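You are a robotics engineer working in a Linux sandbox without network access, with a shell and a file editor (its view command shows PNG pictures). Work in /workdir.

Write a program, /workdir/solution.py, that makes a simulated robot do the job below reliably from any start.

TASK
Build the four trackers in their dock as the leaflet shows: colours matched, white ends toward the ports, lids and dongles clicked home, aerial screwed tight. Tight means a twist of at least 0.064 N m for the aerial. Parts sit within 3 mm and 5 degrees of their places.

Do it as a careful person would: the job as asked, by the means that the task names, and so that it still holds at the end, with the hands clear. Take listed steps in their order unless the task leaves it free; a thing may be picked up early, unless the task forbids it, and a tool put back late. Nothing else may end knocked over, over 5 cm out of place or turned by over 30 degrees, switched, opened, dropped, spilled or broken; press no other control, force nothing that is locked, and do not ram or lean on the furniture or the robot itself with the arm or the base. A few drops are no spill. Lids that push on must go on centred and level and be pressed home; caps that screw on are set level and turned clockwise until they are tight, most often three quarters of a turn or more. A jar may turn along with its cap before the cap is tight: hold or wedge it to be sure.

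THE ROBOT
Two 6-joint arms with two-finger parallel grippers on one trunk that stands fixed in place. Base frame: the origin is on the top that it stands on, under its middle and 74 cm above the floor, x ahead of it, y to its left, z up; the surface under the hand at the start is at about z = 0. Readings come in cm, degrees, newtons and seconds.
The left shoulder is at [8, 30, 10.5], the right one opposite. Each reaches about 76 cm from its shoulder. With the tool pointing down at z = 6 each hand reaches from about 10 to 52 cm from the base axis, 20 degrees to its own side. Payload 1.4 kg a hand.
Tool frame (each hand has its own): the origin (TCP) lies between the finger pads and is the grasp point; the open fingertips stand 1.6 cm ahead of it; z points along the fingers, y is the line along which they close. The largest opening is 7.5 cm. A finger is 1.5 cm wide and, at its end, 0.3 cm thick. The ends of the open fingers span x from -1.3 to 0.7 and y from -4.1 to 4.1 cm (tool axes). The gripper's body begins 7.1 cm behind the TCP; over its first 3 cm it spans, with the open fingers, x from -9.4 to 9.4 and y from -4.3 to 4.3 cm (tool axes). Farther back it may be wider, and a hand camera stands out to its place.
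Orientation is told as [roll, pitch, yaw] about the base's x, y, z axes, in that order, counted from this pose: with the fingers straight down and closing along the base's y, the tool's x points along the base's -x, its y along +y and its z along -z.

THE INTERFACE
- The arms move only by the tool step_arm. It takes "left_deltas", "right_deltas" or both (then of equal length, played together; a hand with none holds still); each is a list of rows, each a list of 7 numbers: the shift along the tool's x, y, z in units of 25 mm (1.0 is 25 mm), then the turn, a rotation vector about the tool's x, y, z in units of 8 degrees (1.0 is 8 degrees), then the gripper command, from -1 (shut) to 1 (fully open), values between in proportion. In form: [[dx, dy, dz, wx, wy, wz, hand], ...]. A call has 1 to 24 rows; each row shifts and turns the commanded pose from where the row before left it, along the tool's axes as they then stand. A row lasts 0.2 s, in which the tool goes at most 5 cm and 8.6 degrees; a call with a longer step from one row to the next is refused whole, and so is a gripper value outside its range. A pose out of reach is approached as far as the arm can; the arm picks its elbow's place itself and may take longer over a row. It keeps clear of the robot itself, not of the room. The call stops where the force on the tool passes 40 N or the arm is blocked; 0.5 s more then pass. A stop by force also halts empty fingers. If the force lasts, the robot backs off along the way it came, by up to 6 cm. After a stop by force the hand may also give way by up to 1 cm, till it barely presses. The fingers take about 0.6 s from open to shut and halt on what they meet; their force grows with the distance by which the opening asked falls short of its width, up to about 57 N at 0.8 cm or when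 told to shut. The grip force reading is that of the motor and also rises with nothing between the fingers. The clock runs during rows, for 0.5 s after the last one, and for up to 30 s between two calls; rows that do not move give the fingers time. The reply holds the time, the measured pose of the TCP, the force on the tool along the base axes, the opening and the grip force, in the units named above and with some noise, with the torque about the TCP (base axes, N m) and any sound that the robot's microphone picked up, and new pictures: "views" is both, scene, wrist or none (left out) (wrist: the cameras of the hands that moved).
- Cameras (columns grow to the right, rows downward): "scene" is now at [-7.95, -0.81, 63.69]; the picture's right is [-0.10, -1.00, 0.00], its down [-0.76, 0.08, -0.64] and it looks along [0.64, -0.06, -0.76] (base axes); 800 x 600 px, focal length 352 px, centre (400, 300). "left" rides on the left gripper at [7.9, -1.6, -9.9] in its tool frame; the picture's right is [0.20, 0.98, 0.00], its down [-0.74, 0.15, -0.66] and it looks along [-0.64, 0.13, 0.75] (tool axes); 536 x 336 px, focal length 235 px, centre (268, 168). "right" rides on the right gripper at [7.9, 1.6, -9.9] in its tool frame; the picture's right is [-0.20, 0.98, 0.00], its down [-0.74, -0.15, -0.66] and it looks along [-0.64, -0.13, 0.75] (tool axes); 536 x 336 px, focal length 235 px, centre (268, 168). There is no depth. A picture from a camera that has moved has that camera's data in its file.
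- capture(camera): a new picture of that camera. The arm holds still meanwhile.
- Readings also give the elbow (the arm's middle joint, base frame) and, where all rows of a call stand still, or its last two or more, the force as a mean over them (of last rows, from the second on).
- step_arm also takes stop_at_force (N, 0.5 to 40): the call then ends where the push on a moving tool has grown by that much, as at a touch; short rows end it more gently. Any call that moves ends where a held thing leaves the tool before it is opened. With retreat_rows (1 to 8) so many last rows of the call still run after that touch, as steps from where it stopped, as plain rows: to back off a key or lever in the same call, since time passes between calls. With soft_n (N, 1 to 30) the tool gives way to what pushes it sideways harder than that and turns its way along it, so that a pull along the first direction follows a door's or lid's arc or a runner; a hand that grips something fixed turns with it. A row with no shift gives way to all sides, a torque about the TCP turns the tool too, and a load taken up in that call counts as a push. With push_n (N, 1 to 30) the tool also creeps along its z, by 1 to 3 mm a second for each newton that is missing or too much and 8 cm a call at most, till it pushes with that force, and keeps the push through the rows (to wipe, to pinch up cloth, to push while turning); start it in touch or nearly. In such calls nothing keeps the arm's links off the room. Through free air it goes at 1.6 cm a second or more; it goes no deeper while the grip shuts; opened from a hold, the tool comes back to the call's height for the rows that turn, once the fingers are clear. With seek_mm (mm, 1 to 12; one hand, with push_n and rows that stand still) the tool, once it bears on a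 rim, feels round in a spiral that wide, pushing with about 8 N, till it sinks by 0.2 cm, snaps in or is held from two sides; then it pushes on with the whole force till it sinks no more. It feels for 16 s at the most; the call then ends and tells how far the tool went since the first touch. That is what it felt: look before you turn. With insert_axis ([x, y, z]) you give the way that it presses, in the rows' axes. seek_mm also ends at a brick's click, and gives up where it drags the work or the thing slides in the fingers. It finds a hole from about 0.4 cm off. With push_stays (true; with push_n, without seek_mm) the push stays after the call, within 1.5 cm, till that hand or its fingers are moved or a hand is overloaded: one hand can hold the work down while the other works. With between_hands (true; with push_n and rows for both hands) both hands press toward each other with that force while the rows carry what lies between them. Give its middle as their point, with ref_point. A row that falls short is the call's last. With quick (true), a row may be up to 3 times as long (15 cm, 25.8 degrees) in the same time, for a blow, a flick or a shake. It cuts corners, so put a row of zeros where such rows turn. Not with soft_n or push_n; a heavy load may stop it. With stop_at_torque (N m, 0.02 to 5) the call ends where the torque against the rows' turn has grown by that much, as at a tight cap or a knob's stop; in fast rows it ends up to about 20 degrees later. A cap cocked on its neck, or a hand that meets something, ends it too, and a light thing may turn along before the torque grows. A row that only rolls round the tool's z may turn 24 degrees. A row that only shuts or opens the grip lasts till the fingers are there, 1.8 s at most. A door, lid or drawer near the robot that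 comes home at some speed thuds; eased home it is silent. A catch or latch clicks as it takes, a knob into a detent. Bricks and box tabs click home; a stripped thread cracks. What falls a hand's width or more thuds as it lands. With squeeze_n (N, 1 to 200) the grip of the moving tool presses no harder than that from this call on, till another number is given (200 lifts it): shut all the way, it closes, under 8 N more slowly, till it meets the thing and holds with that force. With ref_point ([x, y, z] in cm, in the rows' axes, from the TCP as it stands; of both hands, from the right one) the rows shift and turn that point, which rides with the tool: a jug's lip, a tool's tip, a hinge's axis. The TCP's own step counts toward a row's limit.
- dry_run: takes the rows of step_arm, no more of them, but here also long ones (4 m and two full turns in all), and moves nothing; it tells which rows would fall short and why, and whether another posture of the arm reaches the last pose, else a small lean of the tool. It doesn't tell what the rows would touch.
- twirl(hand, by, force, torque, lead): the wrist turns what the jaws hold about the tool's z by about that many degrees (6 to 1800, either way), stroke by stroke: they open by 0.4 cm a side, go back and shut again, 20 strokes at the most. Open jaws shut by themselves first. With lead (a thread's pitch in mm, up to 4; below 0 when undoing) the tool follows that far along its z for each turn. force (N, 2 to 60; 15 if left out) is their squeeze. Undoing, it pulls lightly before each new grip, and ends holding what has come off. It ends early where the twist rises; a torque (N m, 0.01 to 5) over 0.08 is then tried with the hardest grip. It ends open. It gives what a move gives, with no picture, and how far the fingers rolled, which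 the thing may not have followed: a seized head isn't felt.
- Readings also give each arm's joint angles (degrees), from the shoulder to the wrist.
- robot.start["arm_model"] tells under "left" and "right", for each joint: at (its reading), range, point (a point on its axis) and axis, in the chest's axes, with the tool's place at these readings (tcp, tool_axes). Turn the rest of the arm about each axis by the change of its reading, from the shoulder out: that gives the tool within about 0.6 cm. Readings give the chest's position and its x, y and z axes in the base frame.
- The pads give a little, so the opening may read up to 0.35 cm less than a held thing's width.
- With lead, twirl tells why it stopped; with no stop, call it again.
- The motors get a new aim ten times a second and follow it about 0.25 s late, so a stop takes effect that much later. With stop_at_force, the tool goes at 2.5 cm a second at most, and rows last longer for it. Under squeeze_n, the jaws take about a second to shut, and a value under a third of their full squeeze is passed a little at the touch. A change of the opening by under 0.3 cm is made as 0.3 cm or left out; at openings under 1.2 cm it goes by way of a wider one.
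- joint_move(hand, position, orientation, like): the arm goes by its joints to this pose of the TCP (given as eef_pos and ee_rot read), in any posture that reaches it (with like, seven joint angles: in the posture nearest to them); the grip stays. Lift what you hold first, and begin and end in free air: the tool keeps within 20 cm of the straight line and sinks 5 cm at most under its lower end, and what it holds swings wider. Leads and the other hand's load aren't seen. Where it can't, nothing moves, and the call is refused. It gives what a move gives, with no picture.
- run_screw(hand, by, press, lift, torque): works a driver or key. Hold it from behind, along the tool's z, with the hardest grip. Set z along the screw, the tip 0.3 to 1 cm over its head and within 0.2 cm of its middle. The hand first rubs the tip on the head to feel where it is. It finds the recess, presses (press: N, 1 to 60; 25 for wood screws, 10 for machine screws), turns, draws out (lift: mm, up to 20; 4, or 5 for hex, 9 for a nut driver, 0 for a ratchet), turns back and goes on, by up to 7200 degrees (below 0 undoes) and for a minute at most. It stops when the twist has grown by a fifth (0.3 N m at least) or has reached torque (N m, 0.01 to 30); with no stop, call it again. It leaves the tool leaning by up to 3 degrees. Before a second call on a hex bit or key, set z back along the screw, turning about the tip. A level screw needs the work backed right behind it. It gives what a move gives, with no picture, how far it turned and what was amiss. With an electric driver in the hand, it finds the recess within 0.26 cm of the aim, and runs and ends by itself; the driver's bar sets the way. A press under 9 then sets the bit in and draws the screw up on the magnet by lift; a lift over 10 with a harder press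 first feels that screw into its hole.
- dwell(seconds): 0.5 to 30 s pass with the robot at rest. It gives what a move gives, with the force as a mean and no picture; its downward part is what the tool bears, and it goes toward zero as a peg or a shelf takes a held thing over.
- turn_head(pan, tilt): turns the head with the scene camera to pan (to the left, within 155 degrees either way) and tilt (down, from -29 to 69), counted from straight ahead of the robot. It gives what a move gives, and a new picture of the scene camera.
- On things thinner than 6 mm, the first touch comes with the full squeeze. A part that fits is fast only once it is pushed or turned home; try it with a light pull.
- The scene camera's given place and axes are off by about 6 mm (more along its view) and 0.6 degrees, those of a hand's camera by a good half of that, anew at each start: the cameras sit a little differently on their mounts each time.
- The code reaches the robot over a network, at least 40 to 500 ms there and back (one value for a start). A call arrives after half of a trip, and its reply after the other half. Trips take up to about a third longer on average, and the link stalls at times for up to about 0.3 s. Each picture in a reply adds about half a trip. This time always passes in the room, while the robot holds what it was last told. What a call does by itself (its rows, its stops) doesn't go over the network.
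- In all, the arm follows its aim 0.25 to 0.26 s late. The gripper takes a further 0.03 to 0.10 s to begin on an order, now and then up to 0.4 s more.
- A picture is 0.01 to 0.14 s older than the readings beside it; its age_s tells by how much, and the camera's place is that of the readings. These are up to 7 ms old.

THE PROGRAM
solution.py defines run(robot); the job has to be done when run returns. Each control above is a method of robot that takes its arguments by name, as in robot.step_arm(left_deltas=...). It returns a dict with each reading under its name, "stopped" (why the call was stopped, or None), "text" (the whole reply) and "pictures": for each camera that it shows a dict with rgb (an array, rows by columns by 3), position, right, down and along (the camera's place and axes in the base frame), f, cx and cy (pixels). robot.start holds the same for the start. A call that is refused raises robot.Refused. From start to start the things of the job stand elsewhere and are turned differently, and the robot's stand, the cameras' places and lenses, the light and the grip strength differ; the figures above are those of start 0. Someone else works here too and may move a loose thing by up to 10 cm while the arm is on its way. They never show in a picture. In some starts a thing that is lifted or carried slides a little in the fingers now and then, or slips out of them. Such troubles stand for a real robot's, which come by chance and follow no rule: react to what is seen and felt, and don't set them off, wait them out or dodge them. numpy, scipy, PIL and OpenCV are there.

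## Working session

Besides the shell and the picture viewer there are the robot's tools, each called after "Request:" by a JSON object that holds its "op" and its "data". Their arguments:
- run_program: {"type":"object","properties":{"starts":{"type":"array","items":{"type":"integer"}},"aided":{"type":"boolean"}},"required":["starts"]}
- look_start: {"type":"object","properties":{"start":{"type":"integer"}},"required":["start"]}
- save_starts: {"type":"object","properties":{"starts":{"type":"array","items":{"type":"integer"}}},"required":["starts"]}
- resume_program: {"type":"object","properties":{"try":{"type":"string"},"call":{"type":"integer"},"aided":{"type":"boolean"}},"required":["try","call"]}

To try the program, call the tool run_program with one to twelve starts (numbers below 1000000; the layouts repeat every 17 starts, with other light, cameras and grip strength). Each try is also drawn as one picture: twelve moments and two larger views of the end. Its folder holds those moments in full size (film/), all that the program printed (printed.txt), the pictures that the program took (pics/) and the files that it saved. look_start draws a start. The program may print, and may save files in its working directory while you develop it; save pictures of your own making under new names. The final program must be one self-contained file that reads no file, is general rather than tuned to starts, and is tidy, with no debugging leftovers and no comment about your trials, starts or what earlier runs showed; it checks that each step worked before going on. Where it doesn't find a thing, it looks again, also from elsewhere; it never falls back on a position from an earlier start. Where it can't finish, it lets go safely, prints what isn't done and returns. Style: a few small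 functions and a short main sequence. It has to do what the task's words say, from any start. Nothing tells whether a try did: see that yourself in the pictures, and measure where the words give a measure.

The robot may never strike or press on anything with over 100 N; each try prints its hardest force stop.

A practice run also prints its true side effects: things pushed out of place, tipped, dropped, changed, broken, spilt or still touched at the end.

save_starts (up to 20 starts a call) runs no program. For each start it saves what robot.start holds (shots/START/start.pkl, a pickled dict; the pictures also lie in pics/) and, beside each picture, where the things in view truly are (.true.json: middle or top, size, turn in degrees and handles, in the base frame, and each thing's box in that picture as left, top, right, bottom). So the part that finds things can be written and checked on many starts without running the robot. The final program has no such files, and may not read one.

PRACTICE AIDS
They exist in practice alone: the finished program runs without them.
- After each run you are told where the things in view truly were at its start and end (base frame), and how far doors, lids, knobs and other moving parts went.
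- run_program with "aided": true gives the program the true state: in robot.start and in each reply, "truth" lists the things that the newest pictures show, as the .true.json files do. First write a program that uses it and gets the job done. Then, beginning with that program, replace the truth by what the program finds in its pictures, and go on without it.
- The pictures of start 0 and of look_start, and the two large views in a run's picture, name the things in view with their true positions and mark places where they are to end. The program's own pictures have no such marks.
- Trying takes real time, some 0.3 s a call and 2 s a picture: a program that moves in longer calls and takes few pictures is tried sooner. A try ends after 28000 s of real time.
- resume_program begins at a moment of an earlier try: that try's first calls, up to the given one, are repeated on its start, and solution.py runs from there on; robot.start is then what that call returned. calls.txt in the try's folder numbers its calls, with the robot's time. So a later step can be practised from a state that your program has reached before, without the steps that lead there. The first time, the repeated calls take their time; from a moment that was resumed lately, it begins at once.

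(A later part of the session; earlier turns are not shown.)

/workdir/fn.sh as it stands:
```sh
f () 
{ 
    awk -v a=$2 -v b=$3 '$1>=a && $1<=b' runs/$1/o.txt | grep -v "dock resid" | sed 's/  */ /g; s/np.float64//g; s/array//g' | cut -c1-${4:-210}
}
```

```bash
cd /workdir && . ./fn.sh; f 086_start329 150 400 190 | head -230; cat inj_solution.py
```

```text
 152 620 INSPECT ('shell', 'green') ok agreed 0.80 mm [0.5, 0.4, -0.3] deg [0.3, -0.5, 0.4] TRUE off [-0.3, 1.2, -0.3] yaw 0 tilt 0 im37
 152 620 === install ('shell', 'yellow') -3.5 real 350s
 152 620 plan 0.2s left ('shell', 'yellow') [30.4 32.9 0.4] q0.91 yaw 270 tilt 8 8 cost 2.0 [-3.5 -2.2] 
 154 630 notice im38 gone [] new []
 155 633 straddle q0.60 mm [-2.3, 1.8, 1.2] deg [0.1, -0.1, 0.4] im39
 156 636 land True 0 open 6.8 mm [-0.8, -0.5, -0.4] deg [0.2, -0.1, 0.1] z/cmd 0.3/-2.6/1N
 156 636 straddle moved mm [-2.3, 1.8, 1.2] deg [0.1, -0.1, 0.4] true-est [7.9, -9.2, 2.8] yaw -11/-10 tilt 0 landed mm [-0.8, -0.5, -0.4] deg [0.2, -0.1, 0.1]
 158 639 took w 4.35 of 4.36 41.7
 159 644 sight 0.76 mm [-0.3, 2.0, 5.7] deg [2.1, 0.1, 0.5] true-est in dock [-0.5, 0.6, -0.5] tilt 2/2 im40 
 160 647 sight 0.63 mm [-0.0, -0.1, 0.0] deg [-0.1, -0.0, 0.1] true-est in dock [-0.9, -0.1, -0.5] tilt 1/0 im41 
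 161 650 sight 0.65 mm [0.0, 0.0, 0.0] deg [0.0, 0.0, -0.0] true-est in dock [-0.7, 0.2, -0.5] tilt 1/0 im42 
 163 662 feel_in False mm [-0.3, 1.7, 4.0] deg [0.4, 0.1, -0.0] push 3.5 [ 1. -1.]
 165 665 sight 0.70 mm [-0.0, -0.0, -0.0] deg [0.0, -0.0, 0.0] true-est in dock [-0.4, 0.7, -1.0] tilt 1/1 im43 
 166 668 sight 0.63 mm [0.0, -0.1, -0.1] deg [-0.1, -0.0, -0.1] true-est in dock [-0.6, 0.2, -1.3] tilt 0/0 im44 
 167 671 sight 0.68 mm [-0.0, 0.0, 0.1] deg [0.0, -0.0, 0.1] true-est in dock [-0.3, -0.2, -0.4] tilt 1/0 im45 
 169 683 feel_in False mm [0.8, -2.2, 4.4] deg [-1.1, -0.9, -0.1] push 4.3 [-1. 1.]
 171 686 sight 0.71 mm [0.0, 0.0, 0.1] deg [-0.0, 0.0, 0.0] true-est in dock [-0.6, 0.3, -1.0] tilt 2/1 im46 
 172 689 sight 0.64 mm [0.0, 0.0, 0.0] deg [-0.0, -0.0, 0.1] true-est in dock [-0.0, -0.2, -1.3] tilt 1/1 im47 
 173 692 sight 0.69 mm [-0.0, -0.0, -0.1] deg [0.0, -0.1, -0.0] true-est in dock [-0.7, 0.5, -0.6] tilt 0/0 im48 
 175 704 feel_in False mm [-0.8, -2.9, 2.9] deg [-0.8, -0.4, 0.0] push 5.1 [-1. -1.]
 177 707 sight 0.72 mm [0.0, 0.0, 0.0] deg [0.0, 0.0, -0.0] true-est in dock [-0.4, 0.1, -0.8] tilt 1/1 im49 
 178 710 sight 0.68 mm [-0.0, -0.0, -0.1] deg [-0.0, -0.0, -0.0] true-est in dock [-0.7, 0.2, -0.7] tilt 1/0 im50 
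 179 713 sight 0.67 mm [-0.0, 0.0, 0.0] deg [0.0, -0.0, 0.1] true-est in dock [0.1, 0.0, -0.3] tilt 0/0 im51 
 181 725 feel_in False mm [1.3, -0.7, 3.8] deg [-0.5, -0.9, -0.1] push 5.9 [1. 1.]
 183 728 sight 0.71 mm [0.0, 0.0, 0.0] deg [0.0, 0.0, -0.0] true-est in dock [-0.4, -0.0, -0.5] tilt 1/1 im52 
 184 731 sight 0.67 mm [0.0, -0.0, -0.0] deg [0.0, -0.0, -0.0] true-est in dock [-0.4, 0.4, -1.2] tilt 0/0 im53 
 185 734 sight 0.68 mm [-0.0, 0.0, 0.1] deg [-0.0, -0.1, 0.1] true-est in dock [-0.9, 0.5, -2.3] tilt 0/0 im54 
 187 746 feel_in False mm [0.1, -1.3, 4.5] deg [-1.0, -0.8, 0.0] push 6.7 [-1. 1.]
 189 749 sight 0.73 mm [0.0, -0.0, -0.2] deg [0.1, -0.0, -0.1] true-est in dock [-0.6, 0.1, -0.1] tilt 1/1 im55 
 189 749 !! install it does not go in
 189 749 PRINT Trying again: it does not go in.
 189 749 recover
 190 751 set down [29.5 3. 0.93]
 197 771 anchor: tool off command mm [4.0, -1.8, 1.4] deg [-0.1, 0.8, -0.1] lean 61.1
 198 772 anchor: tool off command mm [1.8, -2.0, 0.8] deg [0.2, 0.3, 0.3] lean 68.5
 203 790 dock not seen im56
 203 790 FALLEN 22.0s ('shell', 'yellow') merit 0.78 table [29.53 2.89 0.93] up [0. 0. 1.] from [ 0. -0.] true-est [1.7, -6.9, 0.7] yaw 119/120 tilt 0 im57 im58 im59
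 209 817 survey 15 dock mm [-8.9, 3.5, 0.0] deg [0.0, 0.0, 0.9] lid:0.98 lid:0.96 bat:0.74 gdon:0.94 bat:0.73 bat:0.91 bdon:0.89 ydon:0.83 rshe:0.81 lid:0.77 lid:0.77 yshe:0.74 bat:0.69 rdon
 209 817 === install ('shell', 'yellow') -3.5 real 515s
 209 817 plan 0.4s right ('shell', 'yellow') [30.2 3. 0.8] q0.74 yaw 180 tilt -8 -8 cost 3.4 [-3.5 -2.2] 
 210 833 notice im60 gone [] new []
 211 836 straddle q0.85 mm [-0.5, -1.3, 0.2] deg [-0.1, 0.0, 0.0] im61
 213 840 land True 1 open 7.5 mm [0.1, 0.4, 0.2] deg [0.0, 0.0, 0.2] z/cmd 1.6/-3.9/0N -0.2/-5.1/0N
 213 840 straddle moved mm [-0.5, -1.3, 0.2] deg [-0.1, 0.0, 0.0] true-est [-0.8, -8.2, 0.1] yaw 119/120 tilt 0 landed mm [0.1, 0.4, 0.2] deg [0.0, 0.0, 0.2]
 215 843 took w 5.91 of 5.98 39.5
 216 848 sight 0.81 mm [-0.4, 0.1, 0.6] deg [-0.0, -0.4, -0.2] true-est in dock [-0.1, 0.4, -0.3] tilt 1/1 im62 
 217 851 sight 0.83 mm [-0.0, 0.0, -0.0] deg [-0.1, 0.0, -0.1] true-est in dock [-0.9, 0.4, -0.3] tilt 0/0 im63 
 218 854 sight 0.84 mm [0.1, -0.0, 0.1] deg [-0.0, 0.1, -0.1] true-est in dock [-0.2, 0.4, -0.3] tilt 0/0 im64 
 220 865 feel_in True mm [0.2, -0.0, 1.5] deg [-0.0, 0.0, -0.2] push 3.5 [-1. -1.]
 223 870 INSPECT ('shell', 'yellow') ok agreed 0.95 mm [-0.6, -0.4, -0.8] deg [-0.2, 0.5, 0.2] TRUE off [-1.2, -0.3, -0.3] yaw 0 tilt 0 im65
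 223 870 === install ('shell', 'red') -10.5 real 541s
 223 870 plan 0.4s right ('shell', 'red') [ 20.5 -26.1 0.4] q0.81 yaw 90 tilt 0 0 cost 0.0 [-10.5 -2.2] 
 224 872 notice im66 gone [] new []
 225 876 straddle q0.89 mm [-0.2, 1.2, 1.0] deg [-0.1, 0.0, 0.2] im67
 226 878 land True 0 open 6.8 mm [-0.1, 0.4, 0.8] deg [-0.3, 0.1, 0.1] z/cmd -0.8/-2.2/-0N
 226 878 straddle moved mm [-0.2, 1.2, 1.0] deg [-0.1, 0.0, 0.2] true-est [-4.0, -6.8, 0.6] yaw 9/10 tilt 0 landed mm [-0.1, 0.4, 0.8] deg [-0.3, 0.1, 0.1]
 228 882 took w 4.32 of 4.36 40.6
 229 886 sight 0.98 mm [0.1, -0.3, 0.2] deg [0.0, -0.1, 0.2] true-est in dock [-0.7, 0.8, 0.1] tilt 0/0 im68 
 230 889 sight 0.97 mm [-0.0, -0.1, 0.2] deg [0.0, -0.1, -0.1] true-est in dock [-0.8, 0.3, -0.4] tilt 0/0 im69 
 231 892 sight 0.97 mm [-0.0, -0.0, 0.0] deg [0.0, -0.0, 0.0] true-est in dock [-0.9, 1.2, -0.5] tilt 0/0 im70 
 233 903 feel_in True mm [-0.3, 0.0, -0.7] deg [-0.1, -0.2, 0.2] push 3.5 [-1. -1.]
 236 908 INSPECT ('shell', 'red') ok agreed 1.00 mm [-0.6, -0.6, -0.1] deg [-0.1, -0.1, 0.0] TRUE off [-0.3, 0.3, -0.3] yaw 0 tilt 0 im71
 236 908 === install ('battery', None) 10.5 real 567s
 236 908 plan 1.8s right ('battery', None) [ 21.6 -10.9 0.6] q0.93 yaw 90 tilt 0 0 cost 0.0 [10.5 -2.4] 
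 237 915 notice im72 gone [] new []
 238 918 straddle q0.45 mm [0.1, -1.1, 0.4] deg [0.0, 0.0, -0.2] im73
 239 920 land True 0 open 5.4 mm [-0.8, -0.6, 0.6] deg [-0.0, 0.0, 0.3] z/cmd -0.6/-3.1/-0N
 239 920 straddle moved mm [0.1, -1.1, 0.4] deg [0.0, 0.0, -0.2] true-est [-2.5, -7.3, 1.3] yaw 46/47 tilt 0 landed mm [-0.8, -0.6, 0.6] deg [-0.0, 0.0, 0.3]
 241 924 took w 2.90 of 2.96 42.2
 242 929 sight 0.93 mm [-0.0, 0.3, -0.1] deg [-0.1, -0.0, 0.0] true-est in dock [0.5, 0.1, 1.2] tilt 1/1 im74 
 243 932 sight 0.73 mm [-0.0, 0.1, -0.1] deg [-0.0, 0.0, 0.0] true-est in dock [0.7, -0.0, 1.0] tilt 1/0 im75 
 244 935 sight 0.70 mm [0.0, 0.0, -0.0] deg [-0.0, 0.0, 0.1] true-est in dock [0.5, -0.2, 0.6] tilt 0/0 im76 
 246 946 feel_in True mm [0.0, 2.3, 1.4] deg [0.2, 0.4, 0.2] push 3.5 [1. 1.]
 249 951 INSPECT ('battery', None) ok agreed 0.94 mm [0.5, -0.3, -0.1] deg [0.1, -0.2, -0.3] TRUE off [-0.1, 0.6, -0.9] yaw 0 tilt 0 im77
 249 951 === install ('battery', None) 3.5 real 595s
 249 951 plan 0.9s right ('battery', None) [16.4 1.9 0.1] q0.65 yaw 180 tilt 0 0 cost 0.0 [ 3.5 -2.4] 
 250 957 notice im78 gone [] new []
 251 960 straddle q0.48 mm [1.1, 0.3, -0.0] deg [-0.0, -0.0, -0.4] im79
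 252 963 land True 0 open 6.4 mm [-0.7, -0.3, -0.8] deg [0.3, 0.2, 0.2] z/cmd 0.8/-2.9/1N
 252 963 straddle moved mm [1.1, 0.3, -0.0] deg [-0.0, -0.0, -0.4] true-est [-0.6, -9.3, 6.3] yaw -45/-45 tilt 0 landed mm [-0.7, -0.3, -0.8] deg [0.3, 0.2, 0.2]
 254 966 took w 3.91 of 3.96 41.7
 255 969 sight 1.00 mm [3.0, -0.0, 6.0] deg [-0.6, 0.9, -0.4] true-est in dock [-0.3, -0.1, -0.0] tilt 2/1 im80 
 256 972 sight 1.00 mm [0.0, -0.0, 0.0] deg [-0.3, -0.0, -0.0] true-est in dock [-0.7, -0.1, 0.2] tilt 1/0 im81 
 257 975 sight 1.00 mm [0.0, -0.0, 0.0] deg [-0.2, -0.0, 0.0] true-est in dock [-0.3, 0.6, 0.0] tilt 1/0 im82 
 259 986 feel_in False mm [0.0, 0.8, 5.1] deg [-0.0, 0.5, -0.1] push 3.5 [1. 1.]
 261 989 sight 1.00 mm [-0.0, 0.0, -0.1] deg [-0.1, -0.2, 0.1] true-est in dock [-0.8, 0.5, 1.1] tilt 1/1 im83 
 262 992 sight 1.00 mm [0.0, -0.0, 0.1] deg [-0.2, 0.0, -0.0] true-est in dock [-0.4, 0.4, 0.7] tilt 1/0 im84 
 263 995 sight 1.00 mm [-0.0, 0.0, -0.1] deg [-0.1, -0.0, 0.1] true-est in dock [-0.6, 0.9, 0.5] tilt 1/0 im85 
 265 1006 feel_in False mm [-0.7, -1.1, 5.0] deg [-0.2, 0.2, 0.2] push 4.3 [-1. -1.]
 267 1009 sight 0.96 mm [0.0, -0.0, -0.0] deg [0.0, -0.1, -0.0] true-est in dock [-0.6, -0.1, 0.8] tilt 1/1 im86 
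 268 1012 sight 1.00 mm [-0.0, 0.0, 0.1] deg [-0.1, 0.0, 0.0] true-est in dock [-0.2, -0.0, -0.1] tilt 1/0 im87 
 269 1015 sight 1.00 mm [0.0, -0.0, -0.0] deg [-0.1, 0.1, 0.0] true-est in dock [0.0, 0.6, 0.7] tilt 1/0 im88 
 271 1026 feel_in False mm [-0.2, -0.4, 5.4] deg [0.1, 0.9, 0.0] push 5.1 [ 1. -1.]
 273 1029 sight 0.98 mm [-0.0, 0.0, -0.1] deg [-0.0, 0.0, 0.1] true-est in dock [-0.3, 0.4, 0.7] tilt 1/1 im89 
 274 1032 sight 1.00 mm [-0.1, 0.0, 0.0] deg [-0.1, 0.1, -0.0] true-est in dock [-0.3, -0.1, -0.2] tilt 1/0 im90 
 275 1035 sight 1.00 mm [0.0, -0.0, 0.1] deg [-0.1, -0.0, -0.0] true-est in dock [0.3, 0.3, -0.0] tilt 1/0 im91 
 277 1047 feel_in False mm [-0.2, 0.7, 5.4] deg [0.3, 0.2, -0.1] push 5.9 [-1. 1.]
 279 1050 sight 1.00 mm [-0.0, 0.0, -0.2] deg [0.0, -0.0, 0.1] true-est in dock [0.1, 0.5, 0.5] tilt 1/0 im92 
 280 1052 sight 0.92 mm [-0.1, 0.0, -0.2] deg [-0.0, 0.1, 0.1] true-est in dock [-0.2, -0.1, 1.0] tilt 1/0 im93 
 281 1055 sight 0.85 mm [-0.0, 0.0, -0.1] deg [-0.0, -0.0, -0.0] true-est in dock [-0.4, 0.1, 0.7] tilt 1/0 im94 
 283 1067 feel_in False mm [-1.1, 0.5, 6.1] deg [0.8, -0.4, 0.0] push 6.7 [-1. -1.]
 285 1070 sight 0.96 mm [-0.0, 0.0, -0.1] deg [-0.0, 0.0, -0.1] true-est in dock [0.1, 0.7, 0.9] tilt 2/1 im95 
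 285 1070 !! install it does not go in
 285 1070 PRINT Trying again: it does not go in.
 285 1070 recover
 286 1072 set down [24.5 0. 0.79]
 292 1088 anchor: tool off command mm [-1.0, -0.4, 0.3] deg [-0.0, 0.0, 0.1] lean 61.7
 293 1089 anchor: tool off command mm [3.6, 0.8, -0.5] deg [0.1, 0.1, -0.3] lean 68.8
 298 1108 FALLEN 14.8s ('battery', None) merit 0.60 table [24.18 -0.26 0.79] up [0. 0. 1.] from [-0. -0.] true-est [-0.8, -6.4, 0.2] yaw -31/-30 tilt 0 im96 im97 im98
 304 1140 survey 13 dock mm [-8.7, 3.2, 0.0] deg [0.0, 0.0, 0.8] bat:0.91 bat:0.90 bat:0.87 lid:0.98 lid:0.96 gdon:0.94 ydon:0.87 bdon:0.86 lid:0.63 lid:0.80 lid:0.78 rdon:0.70 rac:0.68
 304 1140 === install ('battery', None) 3.5 real 728s
 304 1140 plan 0.8s right ('battery', None) [31.6 8.6 0.5] q0.90 yaw 180 tilt -16 -16 cost 2.8 [ 3.5 -2.4] 
 305 1156 notice im99 gone [] new []
 306 1159 straddle q0.74 mm [1.3, 2.1, 0.9] deg [0.0, 0.0, -0.4] im100
 307 1162 land True 0 open 6.4 mm [-0.6, -0.1, -1.1] deg [0.1, -0.1, -0.2] z/cmd 1.2/-5.8/1N
 307 1162 straddle moved mm [1.3, 2.1, 0.9] deg [0.0, 0.0, -0.4] true-est [-2.1, -11.5, 1.4] yaw -115/-115 tilt 0 landed mm [-0.6, -0.1, -1.1] deg [0.1, -0.1, -0.2]
 309 1165 took w 3.91 of 3.96 42.7
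 310 1169 sight 0.94 mm [2.4, -0.0, 3.3] deg [0.2, -2.2, 0.0] true-est in dock [-0.5, 0.7, 0.1] tilt 2/3 im101 
 311 1172 sight 0.96 mm [0.0, 0.0, -0.1] deg [0.2, -0.1, 0.1] true-est in dock [-0.1, 0.8, 0.0] tilt 2/0 im102 
 312 1175 sight 0.92 mm [0.0, -0.0, 0.0] deg [0.0, -0.1, 0.1] true-est in dock [-0.0, 0.7, 0.7] tilt 2/0 im103 
 314 1187 feel_in False mm [-0.8, -0.2, 5.2] deg [-0.0, 0.4, -0.1] push 3.5 [-1. -1.]
 316 1190 sight 0.98 mm [0.1, -0.0, 0.1] deg [0.0, 0.0, 0.0] true-est in dock [0.2, 0.3, 0.9] tilt 2/1 im104 
 317 1193 sight 0.92 mm [0.0, -0.0, 0.0] deg [-0.0, 0.1, 0.0] true-est in dock [-0.2, 0.5, 0.8] tilt 2/0 im105 
 318 1195 sight 0.93 mm [0.1, -0.0, 0.1] deg [-0.1, -0.2, -0.0] true-est in dock [0.0, 1.1, 0.4] tilt 2/0 im106 
 320 1207 feel_in False mm [-0.7, 1.0, 5.2] deg [0.2, -0.2, -0.0] push 4.3 [-1. 1.]
 322 1210 sight 0.98 mm [0.0, 0.0, 0.0] deg [0.1, 0.0, 0.0] true-est in dock [-0.4, 0.6, 0.2] tilt 2/0 im107 
 323 1212 sight 0.95 mm [-0.1, 0.0, -0.1] deg [-0.0, 0.0, -0.0] true-est in dock [0.0, 0.2, -0.1] tilt 2/0 im108 
 324 1215 sight 0.97 mm [0.0, -0.0, 0.0] deg [-0.0, 0.0, 0.0] true-est in dock [-0.4, 1.0, -0.1] tilt 2/0 im109 
 326 1227 feel_in False mm [-1.1, 0.6, 5.1] deg [0.2, 0.8, 0.3] push 5.1 [1. 1.]
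 328 1230 sight 0.98 mm [0.0, -0.0, 0.1] deg [-0.0, 0.2, -0.0] true-est in dock [-0.5, 0.4, 0.5] tilt 2/1 im110 
 329 1232 sight 0.93 mm [-0.1, 0.0, -0.1] deg [-0.0, 0.0, 0.0] true-est in dock [-0.4, 0.6, 0.3] tilt 2/0 im111 
 330 1235 sight 0.95 mm [-0.0, 0.0, -0.0] deg [-0.0, -0.0, 0.0] true-est in dock [0.3, 1.1, 0.5] tilt 2/0 im112 
 332 1247 feel_in False mm [1.5, -0.8, 5.2] deg [-0.0, 0.2, -0.1] push 5.9 [ 1. -1.]
 334 1250 sight 0.98 mm [0.1, -0.0, 0.0] deg [0.0, -0.1, -0.0] true-est in dock [-0.1, 1.0, -0.1] tilt 1/1 im113 
 335 1253 sight 0.93 mm [-0.1, 0.0, -0.1] deg [-0.0, 0.1, 0.0] true-est in dock [0.5, -0.3, -0.1] tilt 2/0 im114 
 336 1256 sight 0.95 mm [0.1, -0.0, 0.1] deg [-0.0, 0.0, -0.0] true-est in dock [-0.6, 0.5, 0.0] tilt 2/0 im115 
 338 1267 feel_in False mm [-0.6, -0.9, 5.2] deg [-0.0, 0.2, 0.3] push 6.7 [-1. -1.]
 340 1270 sight 0.98 mm [0.0, -0.0, 0.0] deg [0.0, 0.0, 0.0] true-est in dock [0.2, 0.9, 0.2] tilt 2/1 im116 
 340 1270 !! install it does not go in
 340 1270 PRINT Trying again: it does not go in.
 340 1270 recover
 341 1272 set down [29.5 3. 0.79]
 347 1288 anchor: tool off command mm [1.6, -0.4, 0.7] deg [-0.1, 0.2, -0.1] lean 61.6
 348 1289 anchor: tool off command mm [1.3, 1.0, -0.2] deg [-0.3, 0.4, -0.2] lean 68.5
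 353 1305 FALLEN 19.8s ('battery', None) merit 0.59 table [29.43 2.96 0.79] up [0. 0. 1.] from [-0. -0.] true-est [-0.3, -7.6, 0.2] yaw -31/-33 tilt 0 im117 im118 im119
 359 1337 survey 13 dock mm [-8.6, 3.2, 0.0] deg [0.0, 0.0, 0.8] bat:0.85 lid:0.98 lid:0.96 lid:0.96 gdon:0.94 bat:0.91 ydon:0.89 bat:0.89 bdon:0.87 lid:0.76 rdon:0.67 lid:0.63 rac:0.57
 359 1337 === install ('battery', None) 3.5 real 861s
 359 1337 plan 1.7s right ('battery', None) [24.3 -0.3 0.5] q0.89 yaw 180 tilt -8 -8 cost 0.9 [ 3.5 -2.4] 
 360 1353 notice im120 gone [] new []
 361 1356 straddle q0.79 mm [1.4, 0.3, 0.3] deg [-0.1, -0.0, -0.1] im121
 362 1359 land True 0 open 6.4 mm [0.5, 1.2, -0.5] deg [0.3, 0.0, -0.3] z/cmd 0.4/-3.7/0N
 362 1359 straddle moved mm [1.4, 0.3, 0.3] deg [-0.1, -0.0, -0.1] true-est [-0.9, -7.4, 1.0] yaw -31/-31 tilt 0 landed mm [0.5, 1.2, -0.5] deg [0.3, 0.0, -0.3]
 364 1363 took w 3.91 of 3.96 42.4
 365 1366 sight 0.98 mm [0.5, 0.1, 0.3] deg [0.1, 0.1, 0.1] true-est in dock [-0.2, 0.5, 1.3] tilt 0/0 im122 
 366 1369 sight 0.88 mm [0.2, -0.1, 0.3] deg [-0.1, 0.3, -0.0] true-est in dock [0.1, -0.1, 0.5] tilt 1/0 im123 
 367 1372 sight 0.96 mm [0.1, -0.0, 0.1] deg [-0.1, 0.1, 0.0] true-est in dock [-0.5, 0.6, 1.0] tilt 1/0 im124 
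 369 1384 feel_in True mm [-1.3, 1.3, 0.5] deg [-0.1, 0.3, 0.1] push 3.5 [-1. 1.]
 372 1388 INSPECT ('battery', None) ok agreed 1.00 mm [-0.1, 0.7, -0.1] deg [0.5, -0.3, -0.6] TRUE off [-1.2, 1.2, -0.9] yaw 0 tilt 0 im125
 372 1388 === install ('battery', None) -3.5 real 888s
 372 1388 plan 0.9s right ('battery', None) [29.3 3.1 0.7] q0.79 yaw 180 tilt 0 0 cost 0.1 [-3.5 -2.4] 
 373 1392 notice im126 gone [] new []
 374 1395 straddle q0.67 mm [2.2, -1.0, 0.3] deg [-0.0, 0.0, -0.2] im127
 375 1398 land True 0 open 6.4 mm [-0.6, 0.6, -0.7] deg [0.3, 0.1, 0.3] z/cmd 0.7/-4.6/1N
 375 1398 straddle moved mm [2.2, -1.0, 0.3] deg [-0.0, 0.0, -0.2] true-est [-0.6, -7.5, 0.0] yaw -31/-30 tilt 0 landed mm [-0.6, 0.6, -0.7] deg [0.3, 0.1, 0.3]
 377 1402 took w 3.91 of 3.96 43.0
 378 1404 INJECT miss 7
 378 1404 !! sight the dock is not where it was
 378 1404 !! install the dock is not where it was
 378 1404 PRINT Trying again: the dock is not where it was.
 378 1404 recover
 379 1406 set down [27. 12. 0.79]
 385 1422 anchor: tool off command mm [0.7, -0.0, 0.2] deg [0.1, 0.4, 0.3] lean 61.5
 386 1423 anchor: tool off command mm [2.9, 0.6, 1.6] deg [-0.1, 0.4, -0.1] lean 68.5
 392 1447 dock not seen im128
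 392 1447 FALLEN 11.8s ('battery', None) merit 0.37 table [27. 11.84 0.79] up [0. 0. 1.] from [ 0. -0.] true-est [-1.0, -6.4, 0.2] yaw -31/-30 tilt 0 im129 im130 im131
 399 1479 calibrate left
import sys
sys.path.insert(0, '/workdir')
import dbg, prog, numpy as np
dbg.VERB, dbg.KEEP = True, True
R = np.random.default_rng()
state = {'views': 0, 'at': int(R.integers(1, 12)), 'miss': set()}
view_anew, sight, sight_dock = prog.Cell.view_anew, prog.sight, prog.Cell.sight_dock
def view(c, *a):
    state['views'] += 1
    if state['views'] == state['at']:
        way = R.uniform(1.5, 4.5) * prog.turn('z', R.uniform(0, 360))[:3, 0]
        c.origin = prog.shift(*way) @ c.origin; c.assume(c.belief); dbg.say('INJECT origin', way, 'at view', state['at'])
    return view_anew(c, *a)
def missing(c, arm, shot):
    n = len(c.fitted)
    if n in (7, 11, 16) and n not in state['miss']:
        state['miss'].add(n); dbg.say('INJECT miss', n)
        c.sight_dock = lambda *a: None
        try: return sight(c, arm, shot)
        finally: del c.sight_dock
    return sight(c, arm, shot)
prog.Cell.view_anew, prog.sight = view, missing
def run(robot):
    dbg.main(robot)
```

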